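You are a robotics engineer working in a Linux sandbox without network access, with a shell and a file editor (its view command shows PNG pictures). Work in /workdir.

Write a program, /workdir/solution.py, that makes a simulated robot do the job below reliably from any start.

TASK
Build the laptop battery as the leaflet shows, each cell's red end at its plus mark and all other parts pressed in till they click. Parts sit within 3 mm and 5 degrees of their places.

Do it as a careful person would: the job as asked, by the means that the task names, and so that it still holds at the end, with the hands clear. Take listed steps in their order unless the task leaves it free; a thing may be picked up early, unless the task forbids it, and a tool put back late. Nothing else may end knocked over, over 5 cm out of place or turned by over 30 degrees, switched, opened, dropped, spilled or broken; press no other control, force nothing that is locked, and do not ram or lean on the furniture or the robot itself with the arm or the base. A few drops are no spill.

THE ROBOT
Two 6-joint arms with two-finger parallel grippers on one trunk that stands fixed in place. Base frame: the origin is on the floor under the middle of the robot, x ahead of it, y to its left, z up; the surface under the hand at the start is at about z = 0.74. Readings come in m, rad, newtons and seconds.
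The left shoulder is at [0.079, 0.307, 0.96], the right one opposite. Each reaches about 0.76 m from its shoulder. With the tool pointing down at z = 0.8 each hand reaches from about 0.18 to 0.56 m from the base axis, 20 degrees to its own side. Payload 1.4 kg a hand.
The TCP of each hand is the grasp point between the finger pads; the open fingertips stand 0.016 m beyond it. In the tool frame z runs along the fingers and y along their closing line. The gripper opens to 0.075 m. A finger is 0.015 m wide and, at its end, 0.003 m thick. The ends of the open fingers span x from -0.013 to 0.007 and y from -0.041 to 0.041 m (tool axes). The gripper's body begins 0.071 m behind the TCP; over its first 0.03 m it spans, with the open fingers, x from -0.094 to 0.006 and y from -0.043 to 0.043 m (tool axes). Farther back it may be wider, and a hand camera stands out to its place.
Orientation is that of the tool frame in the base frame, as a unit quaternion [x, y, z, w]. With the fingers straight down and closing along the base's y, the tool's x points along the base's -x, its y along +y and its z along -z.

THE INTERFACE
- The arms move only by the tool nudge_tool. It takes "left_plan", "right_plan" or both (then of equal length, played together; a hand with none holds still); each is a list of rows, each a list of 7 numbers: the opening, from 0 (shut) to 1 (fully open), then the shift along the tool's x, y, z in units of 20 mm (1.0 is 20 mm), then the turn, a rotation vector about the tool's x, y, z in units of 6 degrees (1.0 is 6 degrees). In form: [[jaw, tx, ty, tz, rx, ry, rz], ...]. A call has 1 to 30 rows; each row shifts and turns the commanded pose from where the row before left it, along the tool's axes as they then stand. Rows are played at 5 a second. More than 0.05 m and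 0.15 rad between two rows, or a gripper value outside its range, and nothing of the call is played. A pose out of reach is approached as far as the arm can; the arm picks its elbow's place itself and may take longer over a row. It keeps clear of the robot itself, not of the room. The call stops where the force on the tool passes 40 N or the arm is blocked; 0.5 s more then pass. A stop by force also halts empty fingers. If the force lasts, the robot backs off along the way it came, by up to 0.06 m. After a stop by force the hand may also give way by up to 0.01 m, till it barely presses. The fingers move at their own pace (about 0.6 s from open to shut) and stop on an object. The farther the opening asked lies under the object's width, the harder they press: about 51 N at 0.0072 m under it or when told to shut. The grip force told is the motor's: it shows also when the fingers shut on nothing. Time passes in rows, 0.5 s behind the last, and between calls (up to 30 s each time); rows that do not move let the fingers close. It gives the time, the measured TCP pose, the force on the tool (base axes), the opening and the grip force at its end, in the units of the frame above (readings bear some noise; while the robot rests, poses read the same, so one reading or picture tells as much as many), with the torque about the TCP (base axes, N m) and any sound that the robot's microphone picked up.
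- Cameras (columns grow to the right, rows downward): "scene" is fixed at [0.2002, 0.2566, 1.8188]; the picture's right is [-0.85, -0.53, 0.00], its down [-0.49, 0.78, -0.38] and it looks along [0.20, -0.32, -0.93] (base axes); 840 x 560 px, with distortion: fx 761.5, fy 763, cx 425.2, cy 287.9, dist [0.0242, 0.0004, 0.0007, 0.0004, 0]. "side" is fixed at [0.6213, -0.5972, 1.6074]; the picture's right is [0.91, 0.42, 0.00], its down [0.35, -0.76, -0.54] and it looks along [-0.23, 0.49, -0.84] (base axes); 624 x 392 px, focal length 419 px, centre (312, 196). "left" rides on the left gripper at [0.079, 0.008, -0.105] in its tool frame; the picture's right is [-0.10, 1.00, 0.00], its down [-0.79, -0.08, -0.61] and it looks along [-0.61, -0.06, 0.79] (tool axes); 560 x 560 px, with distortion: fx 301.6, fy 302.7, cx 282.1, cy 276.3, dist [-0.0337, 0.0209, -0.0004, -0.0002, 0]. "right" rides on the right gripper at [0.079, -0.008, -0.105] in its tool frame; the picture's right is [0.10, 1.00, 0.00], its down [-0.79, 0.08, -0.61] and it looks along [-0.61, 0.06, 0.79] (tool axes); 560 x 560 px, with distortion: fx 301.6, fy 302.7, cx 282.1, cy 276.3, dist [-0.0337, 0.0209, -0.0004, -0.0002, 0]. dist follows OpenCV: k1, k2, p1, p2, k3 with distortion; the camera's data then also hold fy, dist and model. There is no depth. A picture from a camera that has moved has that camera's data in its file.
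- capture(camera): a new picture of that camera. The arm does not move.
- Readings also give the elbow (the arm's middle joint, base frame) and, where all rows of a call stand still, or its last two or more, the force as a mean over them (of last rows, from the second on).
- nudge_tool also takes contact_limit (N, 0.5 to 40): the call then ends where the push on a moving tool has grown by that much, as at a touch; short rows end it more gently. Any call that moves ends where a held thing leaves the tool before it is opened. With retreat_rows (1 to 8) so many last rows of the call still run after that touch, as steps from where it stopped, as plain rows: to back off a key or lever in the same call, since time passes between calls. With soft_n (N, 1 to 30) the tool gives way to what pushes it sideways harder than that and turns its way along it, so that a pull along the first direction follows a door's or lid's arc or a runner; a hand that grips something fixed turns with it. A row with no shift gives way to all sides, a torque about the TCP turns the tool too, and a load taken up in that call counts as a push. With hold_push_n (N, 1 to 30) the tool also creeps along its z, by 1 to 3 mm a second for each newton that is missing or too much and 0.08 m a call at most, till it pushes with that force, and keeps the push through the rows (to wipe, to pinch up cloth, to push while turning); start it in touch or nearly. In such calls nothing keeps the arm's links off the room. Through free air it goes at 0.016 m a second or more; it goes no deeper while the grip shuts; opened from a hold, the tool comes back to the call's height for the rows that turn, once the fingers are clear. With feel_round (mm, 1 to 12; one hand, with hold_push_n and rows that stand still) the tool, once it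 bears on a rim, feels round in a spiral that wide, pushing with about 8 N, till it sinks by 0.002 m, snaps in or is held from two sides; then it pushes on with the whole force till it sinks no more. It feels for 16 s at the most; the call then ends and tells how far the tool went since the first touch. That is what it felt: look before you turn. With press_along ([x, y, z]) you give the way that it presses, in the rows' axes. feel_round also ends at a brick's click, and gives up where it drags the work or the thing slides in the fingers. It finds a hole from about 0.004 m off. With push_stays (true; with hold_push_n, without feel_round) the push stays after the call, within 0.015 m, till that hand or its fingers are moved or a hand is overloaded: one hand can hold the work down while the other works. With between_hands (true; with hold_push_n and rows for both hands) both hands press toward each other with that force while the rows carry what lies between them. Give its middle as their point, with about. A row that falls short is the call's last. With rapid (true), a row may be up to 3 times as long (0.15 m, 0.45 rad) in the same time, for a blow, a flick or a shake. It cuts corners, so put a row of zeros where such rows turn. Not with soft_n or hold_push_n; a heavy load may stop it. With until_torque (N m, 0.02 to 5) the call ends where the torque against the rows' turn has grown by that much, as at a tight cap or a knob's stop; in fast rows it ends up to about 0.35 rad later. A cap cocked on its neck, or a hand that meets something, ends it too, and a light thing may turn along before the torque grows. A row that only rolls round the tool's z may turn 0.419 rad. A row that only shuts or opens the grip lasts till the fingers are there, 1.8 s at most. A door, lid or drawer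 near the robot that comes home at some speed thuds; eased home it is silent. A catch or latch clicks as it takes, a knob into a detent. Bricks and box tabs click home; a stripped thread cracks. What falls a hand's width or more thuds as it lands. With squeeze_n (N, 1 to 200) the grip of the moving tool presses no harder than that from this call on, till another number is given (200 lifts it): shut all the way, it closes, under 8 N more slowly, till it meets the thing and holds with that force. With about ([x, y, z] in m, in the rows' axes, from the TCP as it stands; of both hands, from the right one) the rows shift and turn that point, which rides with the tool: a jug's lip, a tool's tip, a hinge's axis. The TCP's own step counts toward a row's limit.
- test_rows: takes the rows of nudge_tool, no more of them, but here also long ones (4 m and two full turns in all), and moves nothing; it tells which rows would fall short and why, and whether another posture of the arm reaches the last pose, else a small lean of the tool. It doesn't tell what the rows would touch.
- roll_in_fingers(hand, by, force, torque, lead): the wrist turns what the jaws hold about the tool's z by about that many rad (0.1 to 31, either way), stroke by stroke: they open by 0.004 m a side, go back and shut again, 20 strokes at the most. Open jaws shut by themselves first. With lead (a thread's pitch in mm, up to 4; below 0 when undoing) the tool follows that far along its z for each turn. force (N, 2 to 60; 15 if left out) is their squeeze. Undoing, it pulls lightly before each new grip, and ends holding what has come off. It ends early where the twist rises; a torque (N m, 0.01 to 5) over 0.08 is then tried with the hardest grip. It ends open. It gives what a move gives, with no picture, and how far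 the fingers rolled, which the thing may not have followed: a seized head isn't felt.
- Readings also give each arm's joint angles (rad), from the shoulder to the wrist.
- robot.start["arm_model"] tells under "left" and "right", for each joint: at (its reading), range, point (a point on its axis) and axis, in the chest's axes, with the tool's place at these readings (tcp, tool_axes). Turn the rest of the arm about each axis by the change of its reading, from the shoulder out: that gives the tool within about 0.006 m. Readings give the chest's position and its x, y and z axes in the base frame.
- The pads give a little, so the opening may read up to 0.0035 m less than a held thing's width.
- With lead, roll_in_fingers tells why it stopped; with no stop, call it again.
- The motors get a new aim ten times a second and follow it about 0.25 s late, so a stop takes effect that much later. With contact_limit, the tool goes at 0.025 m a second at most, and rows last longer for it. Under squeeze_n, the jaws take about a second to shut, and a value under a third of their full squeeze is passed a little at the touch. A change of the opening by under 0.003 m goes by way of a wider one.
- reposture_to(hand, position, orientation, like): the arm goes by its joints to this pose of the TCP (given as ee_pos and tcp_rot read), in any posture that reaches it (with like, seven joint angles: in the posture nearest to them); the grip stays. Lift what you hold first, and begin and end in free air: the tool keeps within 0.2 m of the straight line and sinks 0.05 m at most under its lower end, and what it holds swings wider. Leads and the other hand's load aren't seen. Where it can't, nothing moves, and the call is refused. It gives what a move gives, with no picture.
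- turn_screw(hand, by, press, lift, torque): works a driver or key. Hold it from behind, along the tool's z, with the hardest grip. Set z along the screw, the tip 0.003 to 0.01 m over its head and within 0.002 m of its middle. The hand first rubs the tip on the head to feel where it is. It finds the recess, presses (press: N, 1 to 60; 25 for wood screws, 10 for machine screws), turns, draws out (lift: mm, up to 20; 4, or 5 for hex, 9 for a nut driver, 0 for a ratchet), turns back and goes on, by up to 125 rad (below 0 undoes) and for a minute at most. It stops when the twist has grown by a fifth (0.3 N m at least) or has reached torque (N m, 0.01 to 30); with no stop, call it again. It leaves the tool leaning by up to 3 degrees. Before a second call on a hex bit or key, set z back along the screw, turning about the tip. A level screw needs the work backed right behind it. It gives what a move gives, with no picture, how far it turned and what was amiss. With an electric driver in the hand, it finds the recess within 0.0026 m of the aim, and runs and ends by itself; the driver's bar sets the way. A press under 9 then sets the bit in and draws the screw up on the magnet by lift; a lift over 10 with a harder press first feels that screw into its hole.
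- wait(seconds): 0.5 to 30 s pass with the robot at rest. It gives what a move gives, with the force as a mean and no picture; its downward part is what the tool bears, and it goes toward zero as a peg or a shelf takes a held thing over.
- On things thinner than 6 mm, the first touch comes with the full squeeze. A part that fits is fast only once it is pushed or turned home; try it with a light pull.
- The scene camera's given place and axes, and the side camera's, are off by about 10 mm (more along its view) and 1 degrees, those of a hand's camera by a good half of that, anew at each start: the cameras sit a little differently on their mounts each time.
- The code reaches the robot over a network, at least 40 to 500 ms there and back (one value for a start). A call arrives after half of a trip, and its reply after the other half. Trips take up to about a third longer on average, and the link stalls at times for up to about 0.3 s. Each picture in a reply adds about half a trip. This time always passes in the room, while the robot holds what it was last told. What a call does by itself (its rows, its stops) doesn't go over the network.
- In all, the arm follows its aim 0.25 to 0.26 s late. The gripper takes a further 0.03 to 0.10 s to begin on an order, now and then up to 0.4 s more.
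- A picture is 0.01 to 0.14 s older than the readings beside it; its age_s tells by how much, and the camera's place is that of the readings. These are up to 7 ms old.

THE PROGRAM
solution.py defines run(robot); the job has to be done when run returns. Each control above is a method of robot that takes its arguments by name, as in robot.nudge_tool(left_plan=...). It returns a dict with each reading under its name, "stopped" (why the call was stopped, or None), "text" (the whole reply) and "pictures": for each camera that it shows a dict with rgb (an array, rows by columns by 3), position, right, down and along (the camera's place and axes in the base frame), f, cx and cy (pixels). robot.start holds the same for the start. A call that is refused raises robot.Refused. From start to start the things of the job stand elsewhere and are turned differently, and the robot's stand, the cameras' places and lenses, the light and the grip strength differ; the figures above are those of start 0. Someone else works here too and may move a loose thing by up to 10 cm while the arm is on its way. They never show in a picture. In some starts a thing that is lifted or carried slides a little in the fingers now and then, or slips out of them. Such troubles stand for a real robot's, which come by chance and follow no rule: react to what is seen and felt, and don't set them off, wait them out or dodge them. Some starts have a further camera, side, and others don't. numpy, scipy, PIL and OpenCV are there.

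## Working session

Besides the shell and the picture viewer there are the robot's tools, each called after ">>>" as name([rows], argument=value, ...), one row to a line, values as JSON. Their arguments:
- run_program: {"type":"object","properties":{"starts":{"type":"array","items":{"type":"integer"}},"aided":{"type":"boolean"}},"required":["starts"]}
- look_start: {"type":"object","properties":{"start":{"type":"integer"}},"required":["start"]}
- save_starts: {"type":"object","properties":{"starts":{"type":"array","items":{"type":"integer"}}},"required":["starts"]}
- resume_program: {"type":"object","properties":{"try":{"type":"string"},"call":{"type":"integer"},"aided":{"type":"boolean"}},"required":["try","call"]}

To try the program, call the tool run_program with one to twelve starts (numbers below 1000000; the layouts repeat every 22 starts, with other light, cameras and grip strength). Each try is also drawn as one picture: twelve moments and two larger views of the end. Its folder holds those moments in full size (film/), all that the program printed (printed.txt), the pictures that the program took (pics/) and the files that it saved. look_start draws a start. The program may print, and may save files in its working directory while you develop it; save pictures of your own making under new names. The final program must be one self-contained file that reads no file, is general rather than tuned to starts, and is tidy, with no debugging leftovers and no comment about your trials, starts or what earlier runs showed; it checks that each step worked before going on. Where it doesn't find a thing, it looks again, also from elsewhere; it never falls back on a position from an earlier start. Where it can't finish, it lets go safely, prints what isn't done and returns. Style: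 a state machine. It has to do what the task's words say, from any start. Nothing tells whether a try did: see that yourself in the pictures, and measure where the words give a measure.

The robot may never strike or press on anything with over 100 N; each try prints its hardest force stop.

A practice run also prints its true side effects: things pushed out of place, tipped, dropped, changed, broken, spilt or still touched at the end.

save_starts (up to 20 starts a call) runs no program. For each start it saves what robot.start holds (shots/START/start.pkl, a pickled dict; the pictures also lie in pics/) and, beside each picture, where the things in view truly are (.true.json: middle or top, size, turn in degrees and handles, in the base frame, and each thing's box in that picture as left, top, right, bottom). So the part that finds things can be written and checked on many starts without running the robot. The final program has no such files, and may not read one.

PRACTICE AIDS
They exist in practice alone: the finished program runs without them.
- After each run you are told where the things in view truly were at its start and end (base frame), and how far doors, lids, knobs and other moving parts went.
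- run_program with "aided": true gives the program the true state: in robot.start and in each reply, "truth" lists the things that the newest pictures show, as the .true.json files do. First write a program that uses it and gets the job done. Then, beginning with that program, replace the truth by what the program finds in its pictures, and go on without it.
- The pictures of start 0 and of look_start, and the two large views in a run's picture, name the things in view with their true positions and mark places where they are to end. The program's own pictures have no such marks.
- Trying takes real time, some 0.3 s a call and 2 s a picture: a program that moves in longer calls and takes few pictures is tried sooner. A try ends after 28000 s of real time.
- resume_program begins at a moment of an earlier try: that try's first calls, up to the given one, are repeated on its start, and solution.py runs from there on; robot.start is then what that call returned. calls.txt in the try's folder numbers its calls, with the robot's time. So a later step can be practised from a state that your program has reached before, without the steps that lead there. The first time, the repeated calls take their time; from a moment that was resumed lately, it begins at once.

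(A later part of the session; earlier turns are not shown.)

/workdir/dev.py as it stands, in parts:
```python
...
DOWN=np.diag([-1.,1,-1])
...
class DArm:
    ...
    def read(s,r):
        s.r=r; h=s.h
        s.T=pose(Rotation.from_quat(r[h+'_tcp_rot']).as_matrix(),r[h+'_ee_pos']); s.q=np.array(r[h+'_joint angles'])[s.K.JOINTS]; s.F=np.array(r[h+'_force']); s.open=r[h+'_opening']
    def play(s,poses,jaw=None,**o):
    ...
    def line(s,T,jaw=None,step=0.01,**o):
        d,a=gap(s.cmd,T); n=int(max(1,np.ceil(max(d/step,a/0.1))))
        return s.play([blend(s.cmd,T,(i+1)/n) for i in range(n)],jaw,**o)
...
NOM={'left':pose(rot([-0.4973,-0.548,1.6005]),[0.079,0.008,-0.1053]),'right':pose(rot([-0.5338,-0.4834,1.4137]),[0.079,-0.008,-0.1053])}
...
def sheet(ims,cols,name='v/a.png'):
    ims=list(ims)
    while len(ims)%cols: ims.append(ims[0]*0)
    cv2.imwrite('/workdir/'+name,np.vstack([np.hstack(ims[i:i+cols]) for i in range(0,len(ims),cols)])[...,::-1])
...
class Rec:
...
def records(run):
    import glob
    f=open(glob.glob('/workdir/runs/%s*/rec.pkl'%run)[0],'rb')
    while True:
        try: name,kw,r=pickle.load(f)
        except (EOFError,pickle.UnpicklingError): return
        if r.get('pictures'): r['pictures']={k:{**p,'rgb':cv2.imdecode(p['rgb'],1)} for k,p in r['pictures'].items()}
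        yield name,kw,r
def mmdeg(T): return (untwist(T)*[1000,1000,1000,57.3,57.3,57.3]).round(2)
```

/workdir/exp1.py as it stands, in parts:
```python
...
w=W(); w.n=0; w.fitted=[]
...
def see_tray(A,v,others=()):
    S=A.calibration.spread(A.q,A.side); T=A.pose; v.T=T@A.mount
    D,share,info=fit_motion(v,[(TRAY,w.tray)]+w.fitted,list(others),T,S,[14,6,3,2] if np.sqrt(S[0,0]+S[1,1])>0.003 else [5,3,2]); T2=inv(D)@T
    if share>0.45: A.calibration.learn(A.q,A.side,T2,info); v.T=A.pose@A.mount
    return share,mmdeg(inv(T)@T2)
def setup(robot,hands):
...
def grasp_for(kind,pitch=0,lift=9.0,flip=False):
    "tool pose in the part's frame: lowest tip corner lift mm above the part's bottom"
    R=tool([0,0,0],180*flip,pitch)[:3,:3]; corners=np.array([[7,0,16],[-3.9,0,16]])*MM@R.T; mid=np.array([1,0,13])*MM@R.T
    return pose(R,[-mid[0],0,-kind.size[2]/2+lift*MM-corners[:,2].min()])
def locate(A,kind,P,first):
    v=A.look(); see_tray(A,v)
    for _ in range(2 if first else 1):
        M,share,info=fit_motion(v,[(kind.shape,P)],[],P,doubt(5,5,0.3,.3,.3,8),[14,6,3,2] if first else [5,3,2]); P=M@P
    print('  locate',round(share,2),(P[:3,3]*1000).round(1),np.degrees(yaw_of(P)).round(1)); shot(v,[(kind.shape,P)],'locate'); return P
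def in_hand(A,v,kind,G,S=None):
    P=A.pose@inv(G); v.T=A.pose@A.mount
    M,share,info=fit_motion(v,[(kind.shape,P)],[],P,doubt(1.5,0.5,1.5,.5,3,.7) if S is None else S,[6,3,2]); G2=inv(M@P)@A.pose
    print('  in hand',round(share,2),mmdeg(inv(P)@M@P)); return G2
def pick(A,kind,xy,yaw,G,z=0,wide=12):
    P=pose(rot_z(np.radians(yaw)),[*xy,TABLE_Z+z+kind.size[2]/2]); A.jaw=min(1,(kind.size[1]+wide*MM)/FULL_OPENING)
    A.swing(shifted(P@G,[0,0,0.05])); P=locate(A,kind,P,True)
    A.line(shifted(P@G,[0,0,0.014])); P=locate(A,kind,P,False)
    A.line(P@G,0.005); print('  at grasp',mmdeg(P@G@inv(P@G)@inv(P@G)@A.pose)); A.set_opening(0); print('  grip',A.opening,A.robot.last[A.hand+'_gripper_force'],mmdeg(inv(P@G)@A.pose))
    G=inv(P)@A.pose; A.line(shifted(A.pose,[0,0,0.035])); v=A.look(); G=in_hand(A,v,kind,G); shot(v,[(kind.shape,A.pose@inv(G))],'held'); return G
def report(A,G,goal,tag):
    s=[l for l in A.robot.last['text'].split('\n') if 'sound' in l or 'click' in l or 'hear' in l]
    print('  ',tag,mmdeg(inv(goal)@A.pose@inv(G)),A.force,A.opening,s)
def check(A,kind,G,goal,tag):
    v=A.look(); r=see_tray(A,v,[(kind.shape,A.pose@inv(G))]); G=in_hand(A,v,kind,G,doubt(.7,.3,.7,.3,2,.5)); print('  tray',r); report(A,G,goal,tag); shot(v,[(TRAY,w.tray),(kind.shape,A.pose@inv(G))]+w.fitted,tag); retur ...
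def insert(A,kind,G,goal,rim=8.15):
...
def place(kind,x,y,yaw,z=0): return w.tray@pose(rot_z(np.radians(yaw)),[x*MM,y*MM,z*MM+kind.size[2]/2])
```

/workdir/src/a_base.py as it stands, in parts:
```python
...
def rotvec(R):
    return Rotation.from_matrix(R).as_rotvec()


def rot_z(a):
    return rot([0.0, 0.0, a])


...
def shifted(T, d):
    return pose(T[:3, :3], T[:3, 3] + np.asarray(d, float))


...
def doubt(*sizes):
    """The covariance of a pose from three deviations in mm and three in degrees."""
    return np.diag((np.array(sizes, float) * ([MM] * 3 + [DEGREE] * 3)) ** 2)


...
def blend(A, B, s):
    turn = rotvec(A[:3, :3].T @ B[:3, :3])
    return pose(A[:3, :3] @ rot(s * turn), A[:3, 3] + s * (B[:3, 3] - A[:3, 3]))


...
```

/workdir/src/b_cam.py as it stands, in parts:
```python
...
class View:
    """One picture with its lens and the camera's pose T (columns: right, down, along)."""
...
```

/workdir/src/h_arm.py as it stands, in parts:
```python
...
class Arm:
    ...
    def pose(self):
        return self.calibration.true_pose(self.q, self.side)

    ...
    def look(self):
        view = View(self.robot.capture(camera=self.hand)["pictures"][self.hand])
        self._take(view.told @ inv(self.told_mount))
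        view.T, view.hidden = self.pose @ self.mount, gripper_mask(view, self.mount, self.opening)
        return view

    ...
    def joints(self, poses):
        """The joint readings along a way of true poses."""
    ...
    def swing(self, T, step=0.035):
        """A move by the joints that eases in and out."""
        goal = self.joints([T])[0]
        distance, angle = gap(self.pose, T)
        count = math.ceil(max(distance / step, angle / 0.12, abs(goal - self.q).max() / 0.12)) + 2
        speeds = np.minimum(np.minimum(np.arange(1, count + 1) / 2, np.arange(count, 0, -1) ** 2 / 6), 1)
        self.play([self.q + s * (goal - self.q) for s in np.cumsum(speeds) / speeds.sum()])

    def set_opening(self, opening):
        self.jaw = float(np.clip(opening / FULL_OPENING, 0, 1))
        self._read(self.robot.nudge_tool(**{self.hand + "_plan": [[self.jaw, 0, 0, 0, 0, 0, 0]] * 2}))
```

View /workdir/v/a.png

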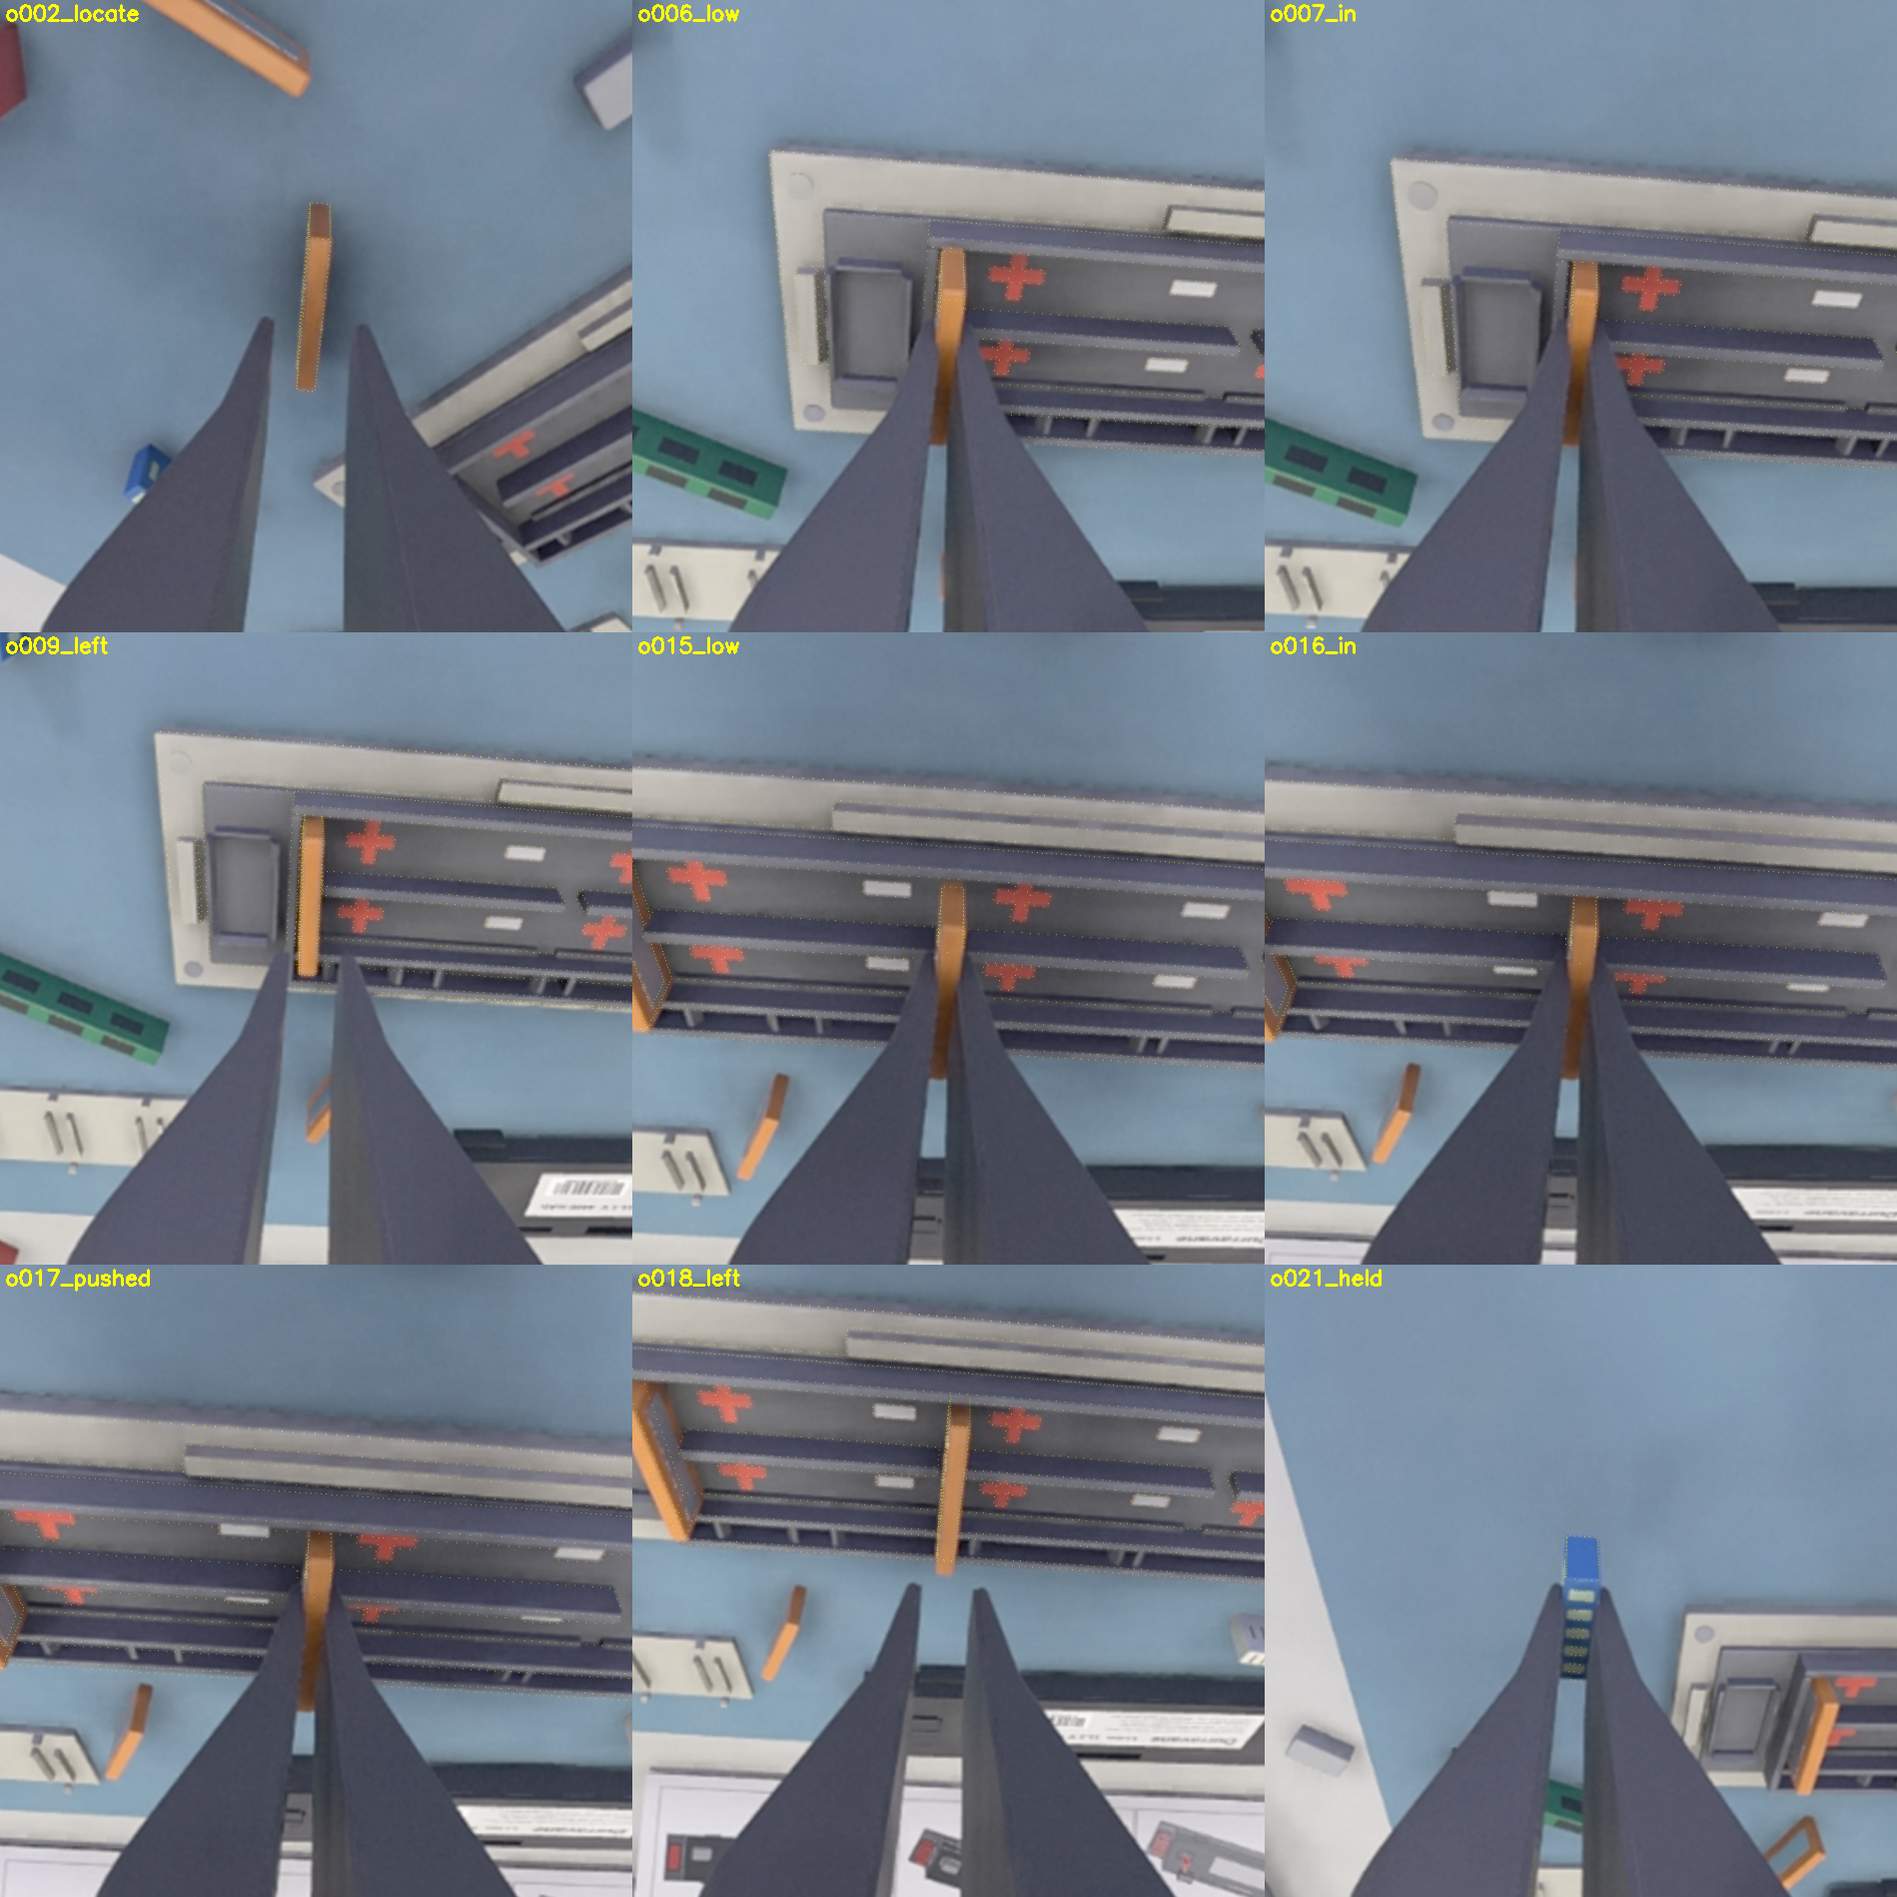

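```bash
cd /workdir; cat > t25.py <<'E'
exec(open('dev.py').read())
ims=[];k=0
for name,kw,r in records('009'):
    if name=='capture':
        k+=1
        if k in (9,10,11,12,13,14,18,19,20,21,22,23):
            p=r['pictures']['right']; ims.append(cv2.resize((255*(p['rgb'][205:345,255:310]/255.)**.7).astype(np.uint8),None,fx=6,fy=6,interpolation=cv2.INTER_CUBIC))
            t=[t for t in r['truth'] if 'plate' in t['name'] and t['centre'][2]>0.751]; print(k,[(x['centre'],x['yaw'],x['tilt']) for x in t],np.degrees(rotvec((View(p).told@inv(NOM['right']))[:3,:3]@DOWN.T)).round(1))
    elif name!='start' and 'heard' in r['text']: print(r.keys(), r['text'])
sheet(ims,6)
E
OMP_NUM_THREADS=1 python3 t25.py
```

```text
9 [([0.372, -0.201, 0.784], 43.0, 0)] [  1.    0.1 -48.4]
10 [([0.455, -0.209, 0.799], 90.0, 1)] [ 0.4  1.8 -1.5]
11 [([0.454, -0.208, 0.774], 90.0, 1)] [ 0.3  1.4 -1.5]
12 [([0.453, -0.208, 0.767], 89.0, 0)] [ 0.   0.5 -1.8]
13 [([0.454, -0.208, 0.76], 89.0, 3)] [-0.3 -2.2 -2.2]
dict_keys(['stopped', 'text', 'clock', 'left_ee_pos', 'left_tcp_rot', 'left_force', 'left_moment', 'left_opening', 'left_gripper_force', 'left_joint angles', 'left_elbow', 'right_ee_pos', 'right_tcp_rot', 'right_force', 'right_moment', 'right_opening', 'right_gripper_force', 'right_joint angles', 'right_elbow', "right joints allow a turn about the tool's z of", 'chest position', 'chest axes', 'heard', 'truth', 'pictures']) clock: 49.1
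left_ee_pos: [0.299, 0.403, 0.957]
left_tcp_rot: [-0.001, 1.0, 0.004, -0.003]
left_force: [-0.2, 0.3, -0.6]
left_moment: [-0.04, -0.01, -0.01]
left_opening: 0.0749
left_gripper_force: 0.2
left_joint angles: [-0.344, 0.117, 0.0, 1.794, 1.234, 1.58, -0.342]
left_elbow: [0.108, 0.3169, 1.2219]
right_ee_pos: [0.4519, -0.2058, 0.7715]
right_tcp_rot: [0.019, 0.999, -0.002, 0.028]
right_force: [2.8, 0.6, 14.2]
right_moment: [-0.07, 0.21, -0.05]
right_opening: 0.0036
right_gripper_force: 51.3
right_joint angles: [0.216, 0.826, 0.0, 1.504, 0.759, 1.588, 0.255]
right_elbow: [0.2689, -0.254, 1.139]
right joints allow a turn about the tool's z of: [1.745, -2.269]
chest position: [-0.0003, -0.0, 0.96]
chest axes: [[1.0, 0.0, 0.0002], [0.0, 1.0, -0.0001], [-0.0002, 0.0001, 1.0]]
heard: snap
14 [([0.454, -0.208, 0.759], 89.0, 4)] [-0.3 -3.1 -2.4]
dict_keys(['stopped', 'text', 'clock', 'left_ee_pos', 'left_tcp_rot', 'left_force', 'left_moment', 'left_opening', 'left_gripper_force', 'left_joint angles', 'left_elbow', 'right_ee_pos', 'right_tcp_rot', 'right_force', 'right_moment', 'right_opening', 'right_gripper_force', 'right_joint angles', 'right_elbow', "right joints allow a turn about the tool's z of", 'chest position', 'chest axes', 'heard', 'truth', 'pictures']) clock: 51.6
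left_ee_pos: [0.299, 0.403, 0.957]
left_tcp_rot: [-0.001, 1.0, 0.004, -0.003]
left_force: [0.2, 0.8, 0.2]
left_moment: [0.0, 0.04, 0.0]
left_opening: 0.0749
left_gripper_force: 0.1
left_joint angles: [-0.344, 0.117, 0.0, 1.794, 1.234, 1.58, -0.342]
left_elbow: [0.108, 0.3169, 1.2219]
right_ee_pos: [0.4521, -0.2051, 0.7737]
right_tcp_rot: [0.02, 0.999, -0.002, 0.027]
right_force: [-1.8, -0.4, 1.4]
right_moment: [0.0, -0.04, -0.03]
right_opening: 0.0036
right_gripper_force: 50.9
right_joint angles: [0.216, 0.824, 0.0, 1.499, 0.766, 1.587, 0.257]
right_elbow: [0.269, -0.2541, 1.14]
right joints allow a turn about the tool's z of: [1.745, -2.443]
chest position: [-0.0001, -0.0001, 0.96]
chest axes: [[1.0, 0.0, 0.0], [0.0, 1.0, 0.0], [0.0, 0.0, 1.0]]
heard: pop
18 [([0.455, -0.207, 0.759], 92.0, 0), ([0.317, -0.176, 0.785], 106.0, 1)] [ 0.6  0.2 14.6]
19 [([0.455, -0.207, 0.759], 92.0, 0), ([0.455, -0.138, 0.799], 90.0, 1)] [-0.1  1.  -1.8]
20 [([0.455, -0.207, 0.759], 92.0, 0), ([0.454, -0.138, 0.773], 89.0, 1)] [-0.4  0.4 -2.3]
21 [([0.455, -0.207, 0.759], 92.0, 0), ([0.454, -0.137, 0.767], 88.0, 7)] [-0.  -8.  -2.6]
22 [([0.455, -0.207, 0.759], 92.0, 0), ([0.454, -0.136, 0.763], 88.0, 13)] [  0.3 -13.7  -2.9]
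23 [([0.455, -0.207, 0.759], 92.0, 0), ([0.455, -0.136, 0.762], 89.0, 16)] [  0.1 -16.2  -2.6]
dict_keys(['stopped', 'text', 'clock', 'left_ee_pos', 'left_tcp_rot', 'left_force', 'left_moment', 'left_opening', 'left_gripper_force', 'left_joint angles', 'left_elbow', 'right_ee_pos', 'right_tcp_rot', 'right_force', 'right_moment', 'right_opening', 'right_gripper_force', 'right_joint angles', 'right_elbow', "right joints allow a turn about the tool's z of", 'chest position', 'chest axes', 'heard', 'truth', 'pictures']) clock: 111.2
left_ee_pos: [0.2991, 0.4029, 0.957]
left_tcp_rot: [-0.001, 1.0, 0.003, -0.003]
left_force: [-0.7, -0.4, 0.6]
left_moment: [-0.02, -0.01, 0.0]
left_opening: 0.0749
left_gripper_force: 0.0
left_joint angles: [-0.344, 0.117, 0.0, 1.794, 1.234, 1.58, -0.342]
left_elbow: [0.108, 0.3169, 1.2219]
right_ee_pos: [0.4787, -0.1502, 0.7719]
right_tcp_rot: [-0.695, 0.718, 0.016, 0.028]
right_force: [0.6, 1.3, 14.2]
right_moment: [-0.13, 0.17, 0.0]
right_opening: 0.006
right_gripper_force: 50.7
right_joint angles: [0.414, 0.895, 0.0, 1.368, 0.836, 1.522, -1.122]
right_elbow: [0.2672, -0.209, 1.125]
right joints allow a turn about the tool's z of: [3.316, -0.873]
chest position: [-0.0003, -0.0, 0.96]
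chest axes: [[1.0, 0.0, 0.0002], [0.0, 1.0, -0.0001], [-0.0002, 0.0001, 1.0]]
heard: snap
dict_keys(['stopped', 'text', 'clock', 'left_ee_pos', 'left_tcp_rot', 'left_force', 'left_moment', 'left_opening', 'left_gripper_force', 'left_joint angles', 'left_elbow', 'right_ee_pos', 'right_tcp_rot', 'right_force', 'right_moment', 'right_opening', 'right_gripper_force', 'right_joint angles', 'right_elbow', "right joints allow a turn about the tool's z of", 'chest position', 'chest axes', 'heard', 'truth', 'pictures']) clock: 113.8
left_ee_pos: [0.2991, 0.403, 0.957]
left_tcp_rot: [-0.001, 1.0, 0.003, -0.003]
left_force: [0.0, 0.8, -1.0]
left_moment: [0.01, -0.04, -0.02]
left_opening: 0.0749
left_gripper_force: 0.0
left_joint angles: [-0.344, 0.117, 0.0, 1.794, 1.234, 1.58, -0.342]
left_elbow: [0.108, 0.3169, 1.2219]
right_ee_pos: [0.4796, -0.1503, 0.7743]
right_tcp_rot: [-0.695, 0.719, 0.013, 0.028]
right_force: [0.9, 0.0, 2.3]
right_moment: [-0.01, 0.02, 0.05]
right_opening: 0.006
right_gripper_force: 51.4
right_joint angles: [0.415, 0.892, 0.0, 1.368, 0.84, 1.527, -1.121]
right_elbow: [0.2661, -0.2089, 1.1259]
right joints allow a turn about the tool's z of: [3.316, -0.873]
chest position: [-0.0001, -0.0001, 0.96]
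chest axes: [[1.0, 0.0, 0.0], [0.0, 1.0, 0.0], [0.0, 0.0, 1.0]]
heard: pop
```

View /workdir/v/a.png

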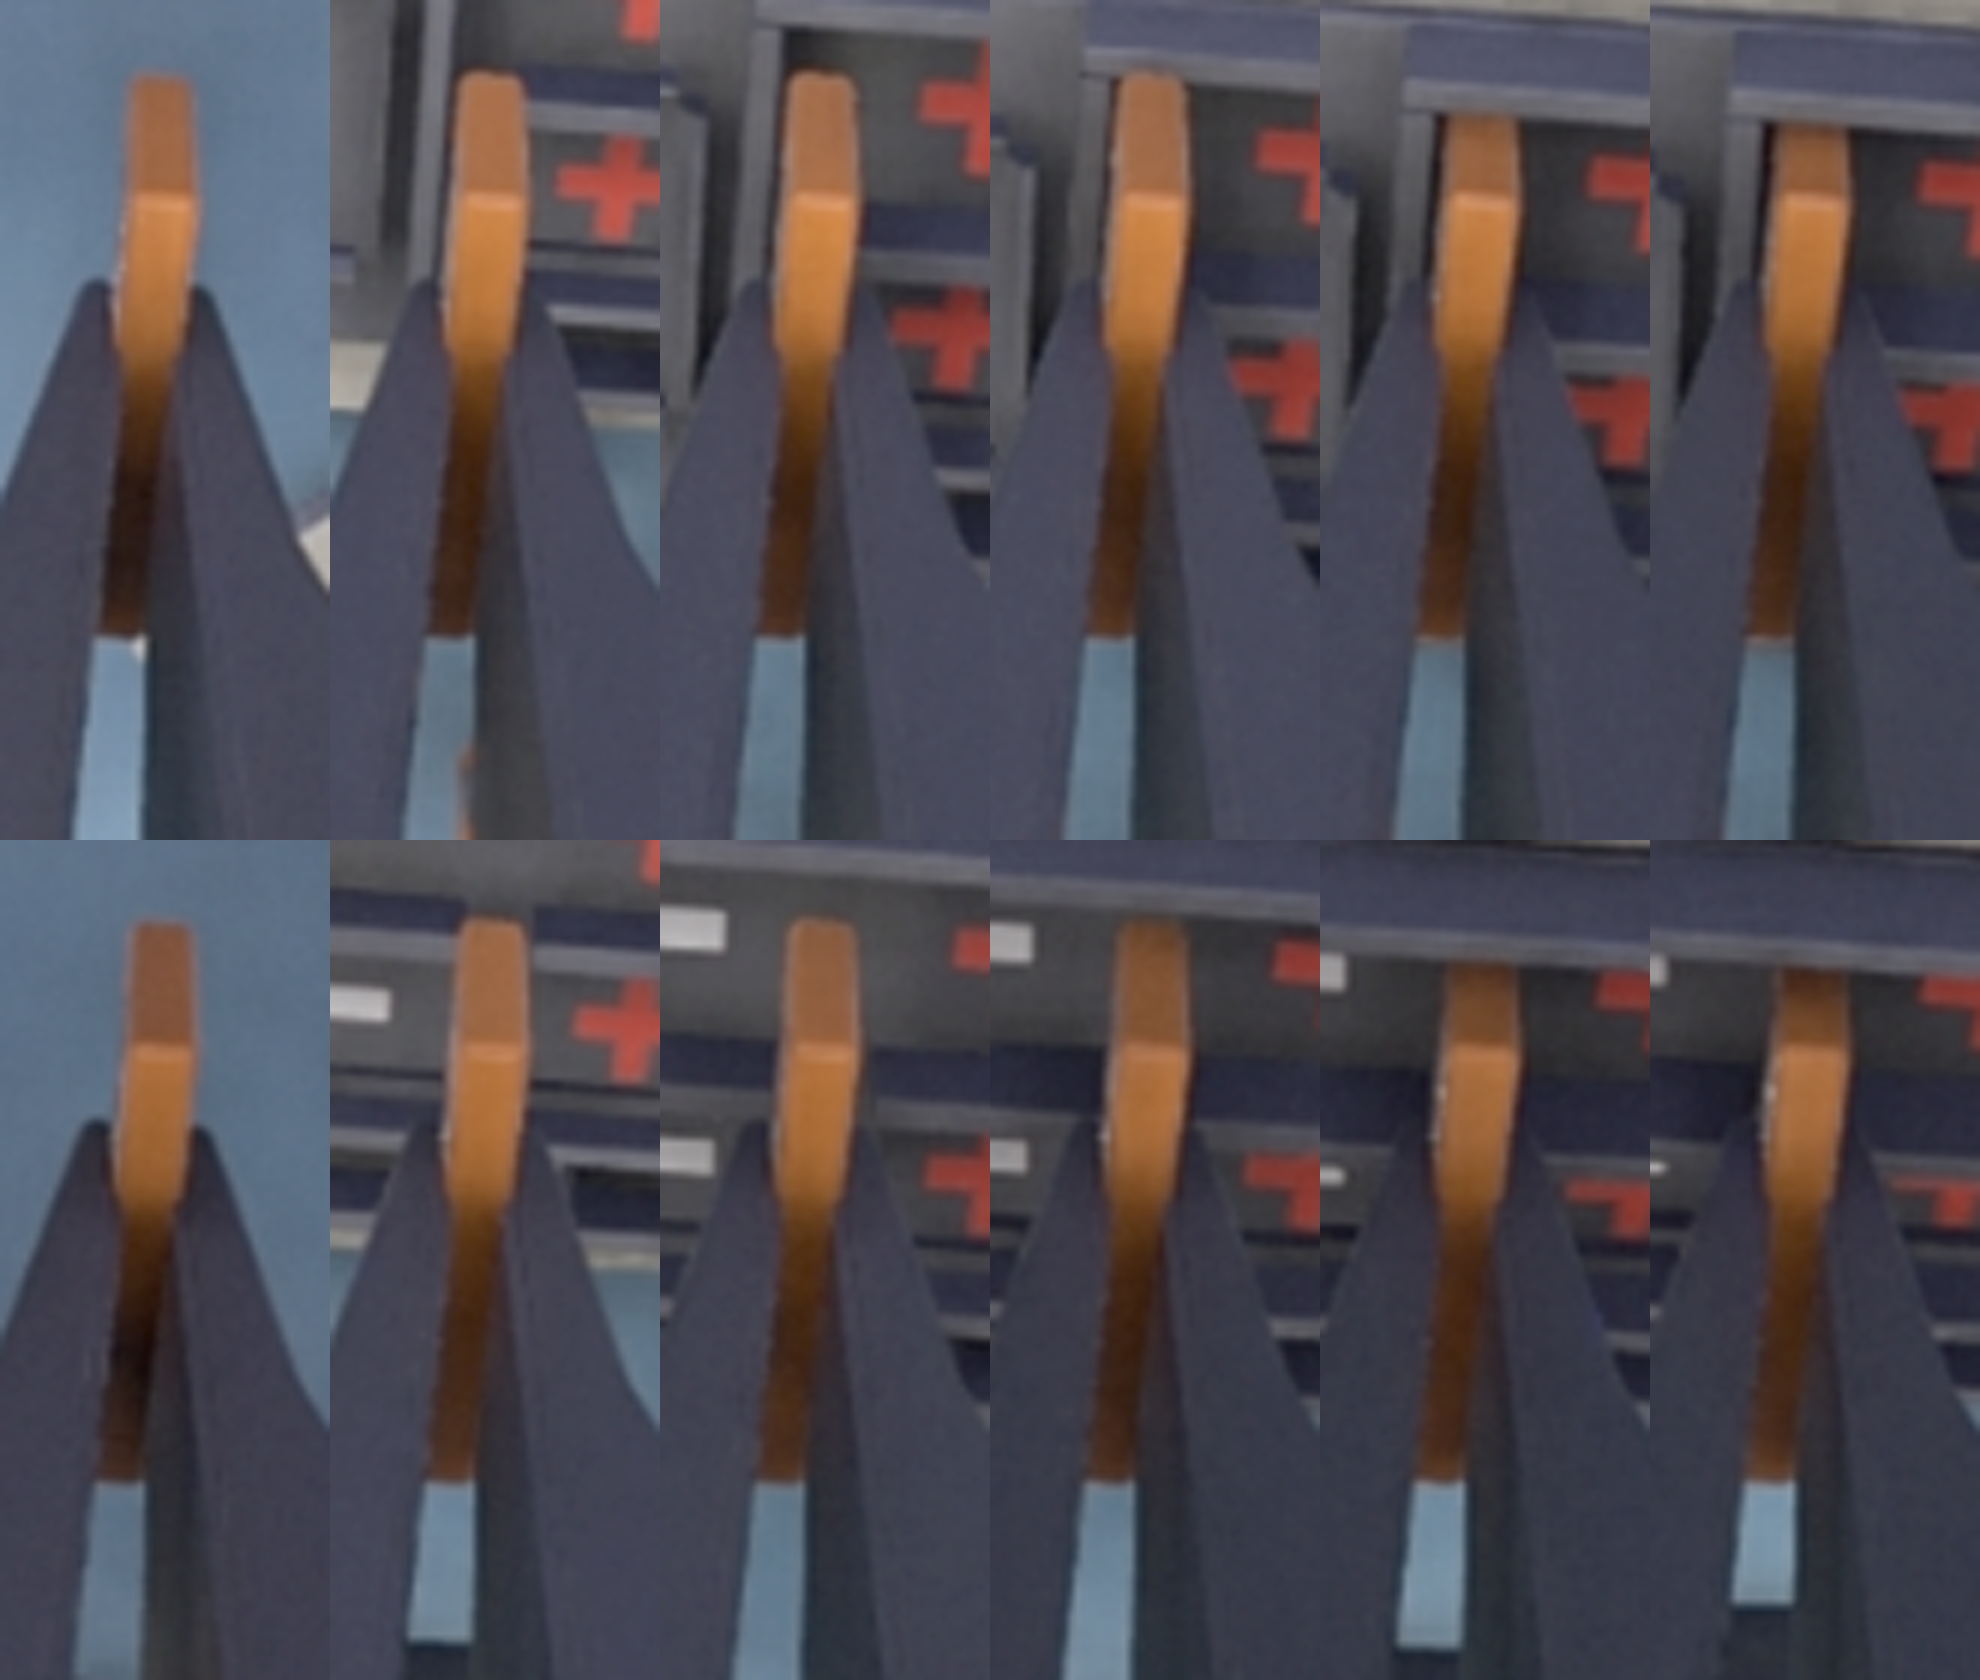

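```bash
cd /workdir
python3 - <<'E'
s=open('exp1.py').read()
s=s.replace("doubt(1.5,0.5,1.5,.5,3,.7) if S is None else S","doubt(1.5,1,.05,.2,.05,.5) if S is None else S").replace("doubt(.7,.3,.7,.3,2,.5)","doubt(.3,.2,.02,.1,.02,.2)").replace("doubt(5,5,0.3,.3,.3,8)","doubt(5,5,0.05,.1,.1,8)").replace("if 'sound' in l or 'click' in l or 'hear' in l]","if 'hear' in l]+tru(A,goal)")
s+='''
def tru(A,goal):
    t=[t for t in A.robot.last.get('truth',[]) if np.linalg.norm(t['centre'][:2]-goal[:2,3])<0.012]
    return [(x['centre'],x['yaw'],x['tilt']) for x in t]
def hold(A,q,f,n=2): A.play([q]*n,[[0,0,-f]]*n)
def down(A,T,f,step=0.002):
    start=A.pose; n=math.ceil(gap(start,T)[0]/step); A.play(A.joints([blend(start,T,(k+1)/n) for k in range(n)]),[[0,0,-f*(k==n-1)] for k in range(n)])
def tolerance(A,kind,G,goal,offs,rim=8.15):
    A.swing(shifted(goal@G,[0,0,0.03])); G=check(A,kind,G,goal,'high')
    for dx,dy,da in offs:
        g=goal@pose(rot_z(np.radians(da)),[dx*MM,dy*MM,0])
        A.line(shifted(g@G,[0,0,(rim+9)*MM])); A.line(shifted(g@G,[0,0,(rim+2)*MM]),0.002); v=A.look(); see_tray(A,v,[(kind.shape,A.pose@inv(G))]); a=mmdeg(inv(goal)@A.pose@inv(G))
        down(A,shifted(g@G,[0,0,(rim-6)*MM]),0); print('off',(dx,dy,da),a[[0,1,2,5]],'->',end=''); report(A,G,goal,'')
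        A.line(shifted(A.pose,[0,0,0.008]))
    return G
def enter(A,kind,G,goal,rim=8.15):
    A.line(shifted(goal@G,[0,0,(rim+9)*MM])); G=check(A,kind,G,goal,'mid')
    A.line(shifted(goal@G,[0,0,(rim+2)*MM]),0.002); G=check(A,kind,G,goal,'low'); down(A,goal@G,2); report(A,G,goal,'down'); return G
def tap(A,kind,goal,R,forces=(3,6,9,12,15,18,22)):
    top=goal@pose(None,[0,0,kind.size[2]/2]); T=pose(R,top[:3,3]-R@[1.5*MM,0,TIP]); A.line(shifted(A.pose,[0,0,0.016])); A.set_opening(0); A.line(shifted(T,[0,0,0.004]),0.003); down(A,T,1); q=A.joints([T])[0]
    for f in forces:
        hold(A,q,f); report(A,inv(goal)@T,goal,'tap %d'%f)
        if 'heard' in A.robot.last: break
    for f in (6,0): hold(A,q,f); report(A,inv(goal)@T,goal,'ease %d'%f)
    A.line(shifted(T,[0,0,0.03])); report(A,inv(goal)@T,goal,'up')
'''
open('exp1.py','w').write(s)
E
cat > solution.py <<'E'
exec(open('/workdir/exp1.py').read())
def run(robot):
    robot=Rec(robot); A,=setup(robot,['right'])
    offs=[(0,0,0),(1,0,0),(-1,0,0),(2,0,0),(-2,0,0),(3,0,0),(0,1,0),(0,-1,0),(0,2,0),(0,-2,0),(0,3,0),(0,0,3)]
    print('PLATE'); k=PLATE; G=pick(A,k,(.372,-.2),-48,grasp_for(k)); goal=place(k,0,-35.5,0)
    G=tolerance(A,k,G,goal,offs); G=enter(A,k,G,goal); q=A.joints([goal@G])[0]
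    for f in (6,9,12,14,16,18,14,10,7,5,3,1,0,-2,-4,-6,-9,-12,-15):
        hold(A,q,f); report(A,G,goal,'push %d'%f)
        if A.robot.last.get('heard')=='pop': break
    down(A,goal@G,2); A.set_opening(0.011); report(A,G,goal,'open'); tap(A,k,goal,(goal@G)[:3,:3]); w.fitted.append((k.shape,goal))
    print('GAUGE'); k=GAUGE; G=pick(A,k,(.392,-.277),-4,grasp_for(k)); goal=place(k,26.5,-51.6,90)
    G=tolerance(A,k,G,goal,offs); G=enter(A,k,G,goal); A.set_opening(0.013); report(A,G,goal,'open'); tap(A,k,goal,(goal@G)[:3,:3]); w.fitted.append((k.shape,goal))
    print('BOARD'); k=BOARD; G=pick(A,k,(.504,-.287),63.4,grasp_for(k)); goal=place(k,26.5,63.7,90)
    G=tolerance(A,k,G,goal,offs); G=enter(A,k,G,goal);  q=A.joints([goal@G])[0]
    for f in (6,9,12,14,16,18,22,26):
        hold(A,q,f); report(A,G,goal,'push %d'%f)
        if A.robot.last.get('heard'): break
    hold(A,q,5); report(A,G,goal,'ease'); A.set_opening(0.013); report(A,G,goal,'open'); A.line(shifted(A.pose,[0,0,.03])); report(A,G,goal,'up')
E
```

```text
(no output)
```

>>> run_program(starts=[0], aided=true)

```text
start 0: the program ran to its end; ended at 336 s after 293 calls; force stops 0; side effects: none; picture: runs/010_start0/film.png
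truly, at the start (base frame, m): green cell middle [0.304, 0.064, 0.749], turned 171.0 degrees; green cell middle [0.314, -0.044, 0.749], turned -85.0 degrees; green cell middle [0.434, 0.125, 0.753], turned -90.0 degrees; green cell middle [0.476, 0.125, 0.753], turned -90.0 degrees; green cell middle [0.518, 0.125, 0.753], turned -90.0 degrees; green cell middle [0.683, 0.191, 0.749], turned 89.0 degrees; orange contact plate middle [0.373, -0.202, 0.749], turned 42.0 degrees; orange contact plate middle [0.392, -0.037, 0.749], turned 162.0 degrees; orange contact plate middle [0.542, -0.192, 0.749], turned 68.0 degrees; orange contact plate middle [0.317, -0.175, 0.749], turned 106.0 degrees; green protection board middle [0.506, -0.289, 0.748], turned 63.0 degrees; white connector block middle [0.528, -0.008, 0.749], turned -97.0 degrees; blue charge gauge middle [0.392, -0.277, 0.748], turned -4.0 degrees; yellow heat sensor middle [0.507, 0.188, 0.748], turned -55.0 degrees; black battery lid middle [0.594, -0.05, 0.749], turned -87.0 degrees; red locking tab middle [0.287, -0.219, 0.748], turned 129.0 degrees
truly, at the end (base frame, m): green cell middle [0.304, 0.064, 0.749], turned 171.0 degrees; green cell middle [0.314, -0.044, 0.749], turned -85.0 degrees; green cell middle [0.434, 0.125, 0.753], turned -90.0 degrees; green cell middle [0.476, 0.125, 0.753], turned -90.0 degrees; green cell middle [0.518, 0.125, 0.753], turned -90.0 degrees; green cell middle [0.683, 0.191, 0.749], turned 89.0 degrees; orange contact plate middle [0.454, -0.136, 0.758], turned 89.0 degrees; orange contact plate middle [0.392, -0.037, 0.749], turned 162.0 degrees; orange contact plate middle [0.542, -0.192, 0.749], turned 68.0 degrees; orange contact plate middle [0.317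, -0.175, 0.749], turned 106.0 degrees; green protection board middle [0.481, -0.036, 0.757], turned 90.0 degrees; white connector block middle [0.528, -0.008, 0.749], turned -97.0 degrees; blue charge gauge middle [0.481, -0.152, 0.758], turned 89.0 degrees; yellow heat sensor middle [0.507, 0.188, 0.748], turned -55.0 degrees; black battery lid middle [0.594, -0.05, 0.749], turned -87.0 degrees; red locking tab middle [0.287, -0.219, 0.748], turned 129.0 degrees
2.1] 0.006 [([0.479, -0.037, 0.76], 90.0, 1)]
off (0, -1, 0) [ 1.86 -2.2   6.07 -0.07] ->    [ 2.04 -2.24  2.6  -0.46 -0.42  0.08] [1.9 3.6 4. ] 0.006 [([0.484, -0.035, 0.76], 90.0, 1)]
off (0, 2, 0) [-1.58  6.15  4.35 -0.18] ->    [ 2.7   1.07  2.78 -0.23 -0.35  0.22] [-1.1  0.1  1.1] 0.006 [([0.481, -0.034, 0.76], 90.0, 0)]
off (0, -2, 0) [-0.54 -0.29  8.4  -0.  ] ->    [-0.86 -0.15  1.18  0.49  0.19  0.06] [2.9 2.6 5. ] 0.006 [([0.481, -0.038, 0.758], 90.0, 1)]
off (0, 3, 0) [-2.65  7.65  3.94 -0.28] ->    [ 1.27  1.6   2.22 -0.31 -0.24 -0.11] [-3.4 -2.4 -0.4] 0.006 [([0.48, -0.035, 0.759], 90.0, 0)]
off (0, 0, 3) [-1.35  2.23  7.44  2.66] ->    [-2.03  2.51  1.21  0.5   0.23  2.8 ] [1.4 1.8 3.1] 0.006 [([0.478, -0.039, 0.759], 93.0, 2)]
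  in hand 0.74 [ 0.15  0.02  0.   -0.07  0.    0.48]
  tray (0.31222707423580787, array([-0.21, -0.64, -2.49,  0.27, -0.04, -0.2 ]))
   mid [ 0.75  1.34 18.09  0.02 -0.1   0.26] [-5.2 -3.9 -1.1] 0.006 [([0.481, -0.035, 0.775], 90.0, 1)]
  in hand 0.74 [ 0.02  0.14  0.   -0.02  0.    0.27]
  tray (0.2936802973977695, array([-0.27, -1.03,  0.04,  0.2 ,  0.13,  0.03]))
   low [-3.19  2.99  4.17  0.69  0.42  0.12] [-1.7  0.1  0.6] 0.006 [([0.48, -0.039, 0.761], 90.0, 2)]
   down [ 0.08 -1.07  0.17 -0.24 -0.23  0.05] [-1.5 -0.9  2.6] 0.006 [([0.482, -0.036, 0.757], 90.0, 1)]
   push 6 [ 0.49 -0.39 -0.94 -0.3  -0.31  0.05] [4.2 3.2 7.6] 0.006 [([0.482, -0.036, 0.757], 90.0, 0)]
   push 9 [ 0.56 -0.31 -1.82  0.15  0.02 -0.09] [-2.8 -2.7  7.1] 0.006 [([0.482, -0.036, 0.757], 90.0, 0)]
   push 12 [ 0.77  0.22 -2.08  0.05 -0.22  0.06] [ 0.6 -0.6  8.6] 0.006 [([0.482, -0.036, 0.757], 90.0, 0)]
   push 14 [ 0.5   0.24 -3.4  -0.   -0.15  0.09] [ 2.8  2.4 14.6] 0.006 [([0.482, -0.036, 0.757], 90.0, 0)]
   push 16 [ 0.15  0.53 -3.83 -0.05 -0.08  0.09] [-2.4 -1.5 14.1] 0.006 [([0.482, -0.036, 0.757], 90.0, 0)]
   push 18 [ 0.48  0.45 -4.26 -0.07 -0.09  0.01] [ 0.7  0.8 17.5] 0.006 [([0.482, -0.036, 0.757], 90.0, 0)]
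   push 22 [ 1.01  0.38 -4.8   0.02 -0.1   0.12] [ 1.  -0.2 21.5] 0.006 [([0.482, -0.036, 0.757], 90.0, 0)]
   push 26 [ 1.11  0.86 -4.61  0.04 -0.1   0.1 ] [ 1.1  1.4 19.9] 0.006 [([0.482, -0.037, 0.757], 90.0, 0)]
   ease [ 0.6  -0.67 -0.34 -0.15  0.18  0.13] [-2.5 -1.5  1.3] 0.006 [([0.482, -0.036, 0.757], 90.0, 1)]
   open [-0.43  0.84 -5.01  0.33  0.5   0.15] [-2.3 -1.9  0.7] 0.013 [([0.481, -0.036, 0.757], 90.0, 0)]
   up [-1.37  2.11 21.33  0.45  0.76  0.34] [-0.8 -0.7 -0.1] 0.013 [([0.481, -0.036, 0.757], 90.0, 0)]
```

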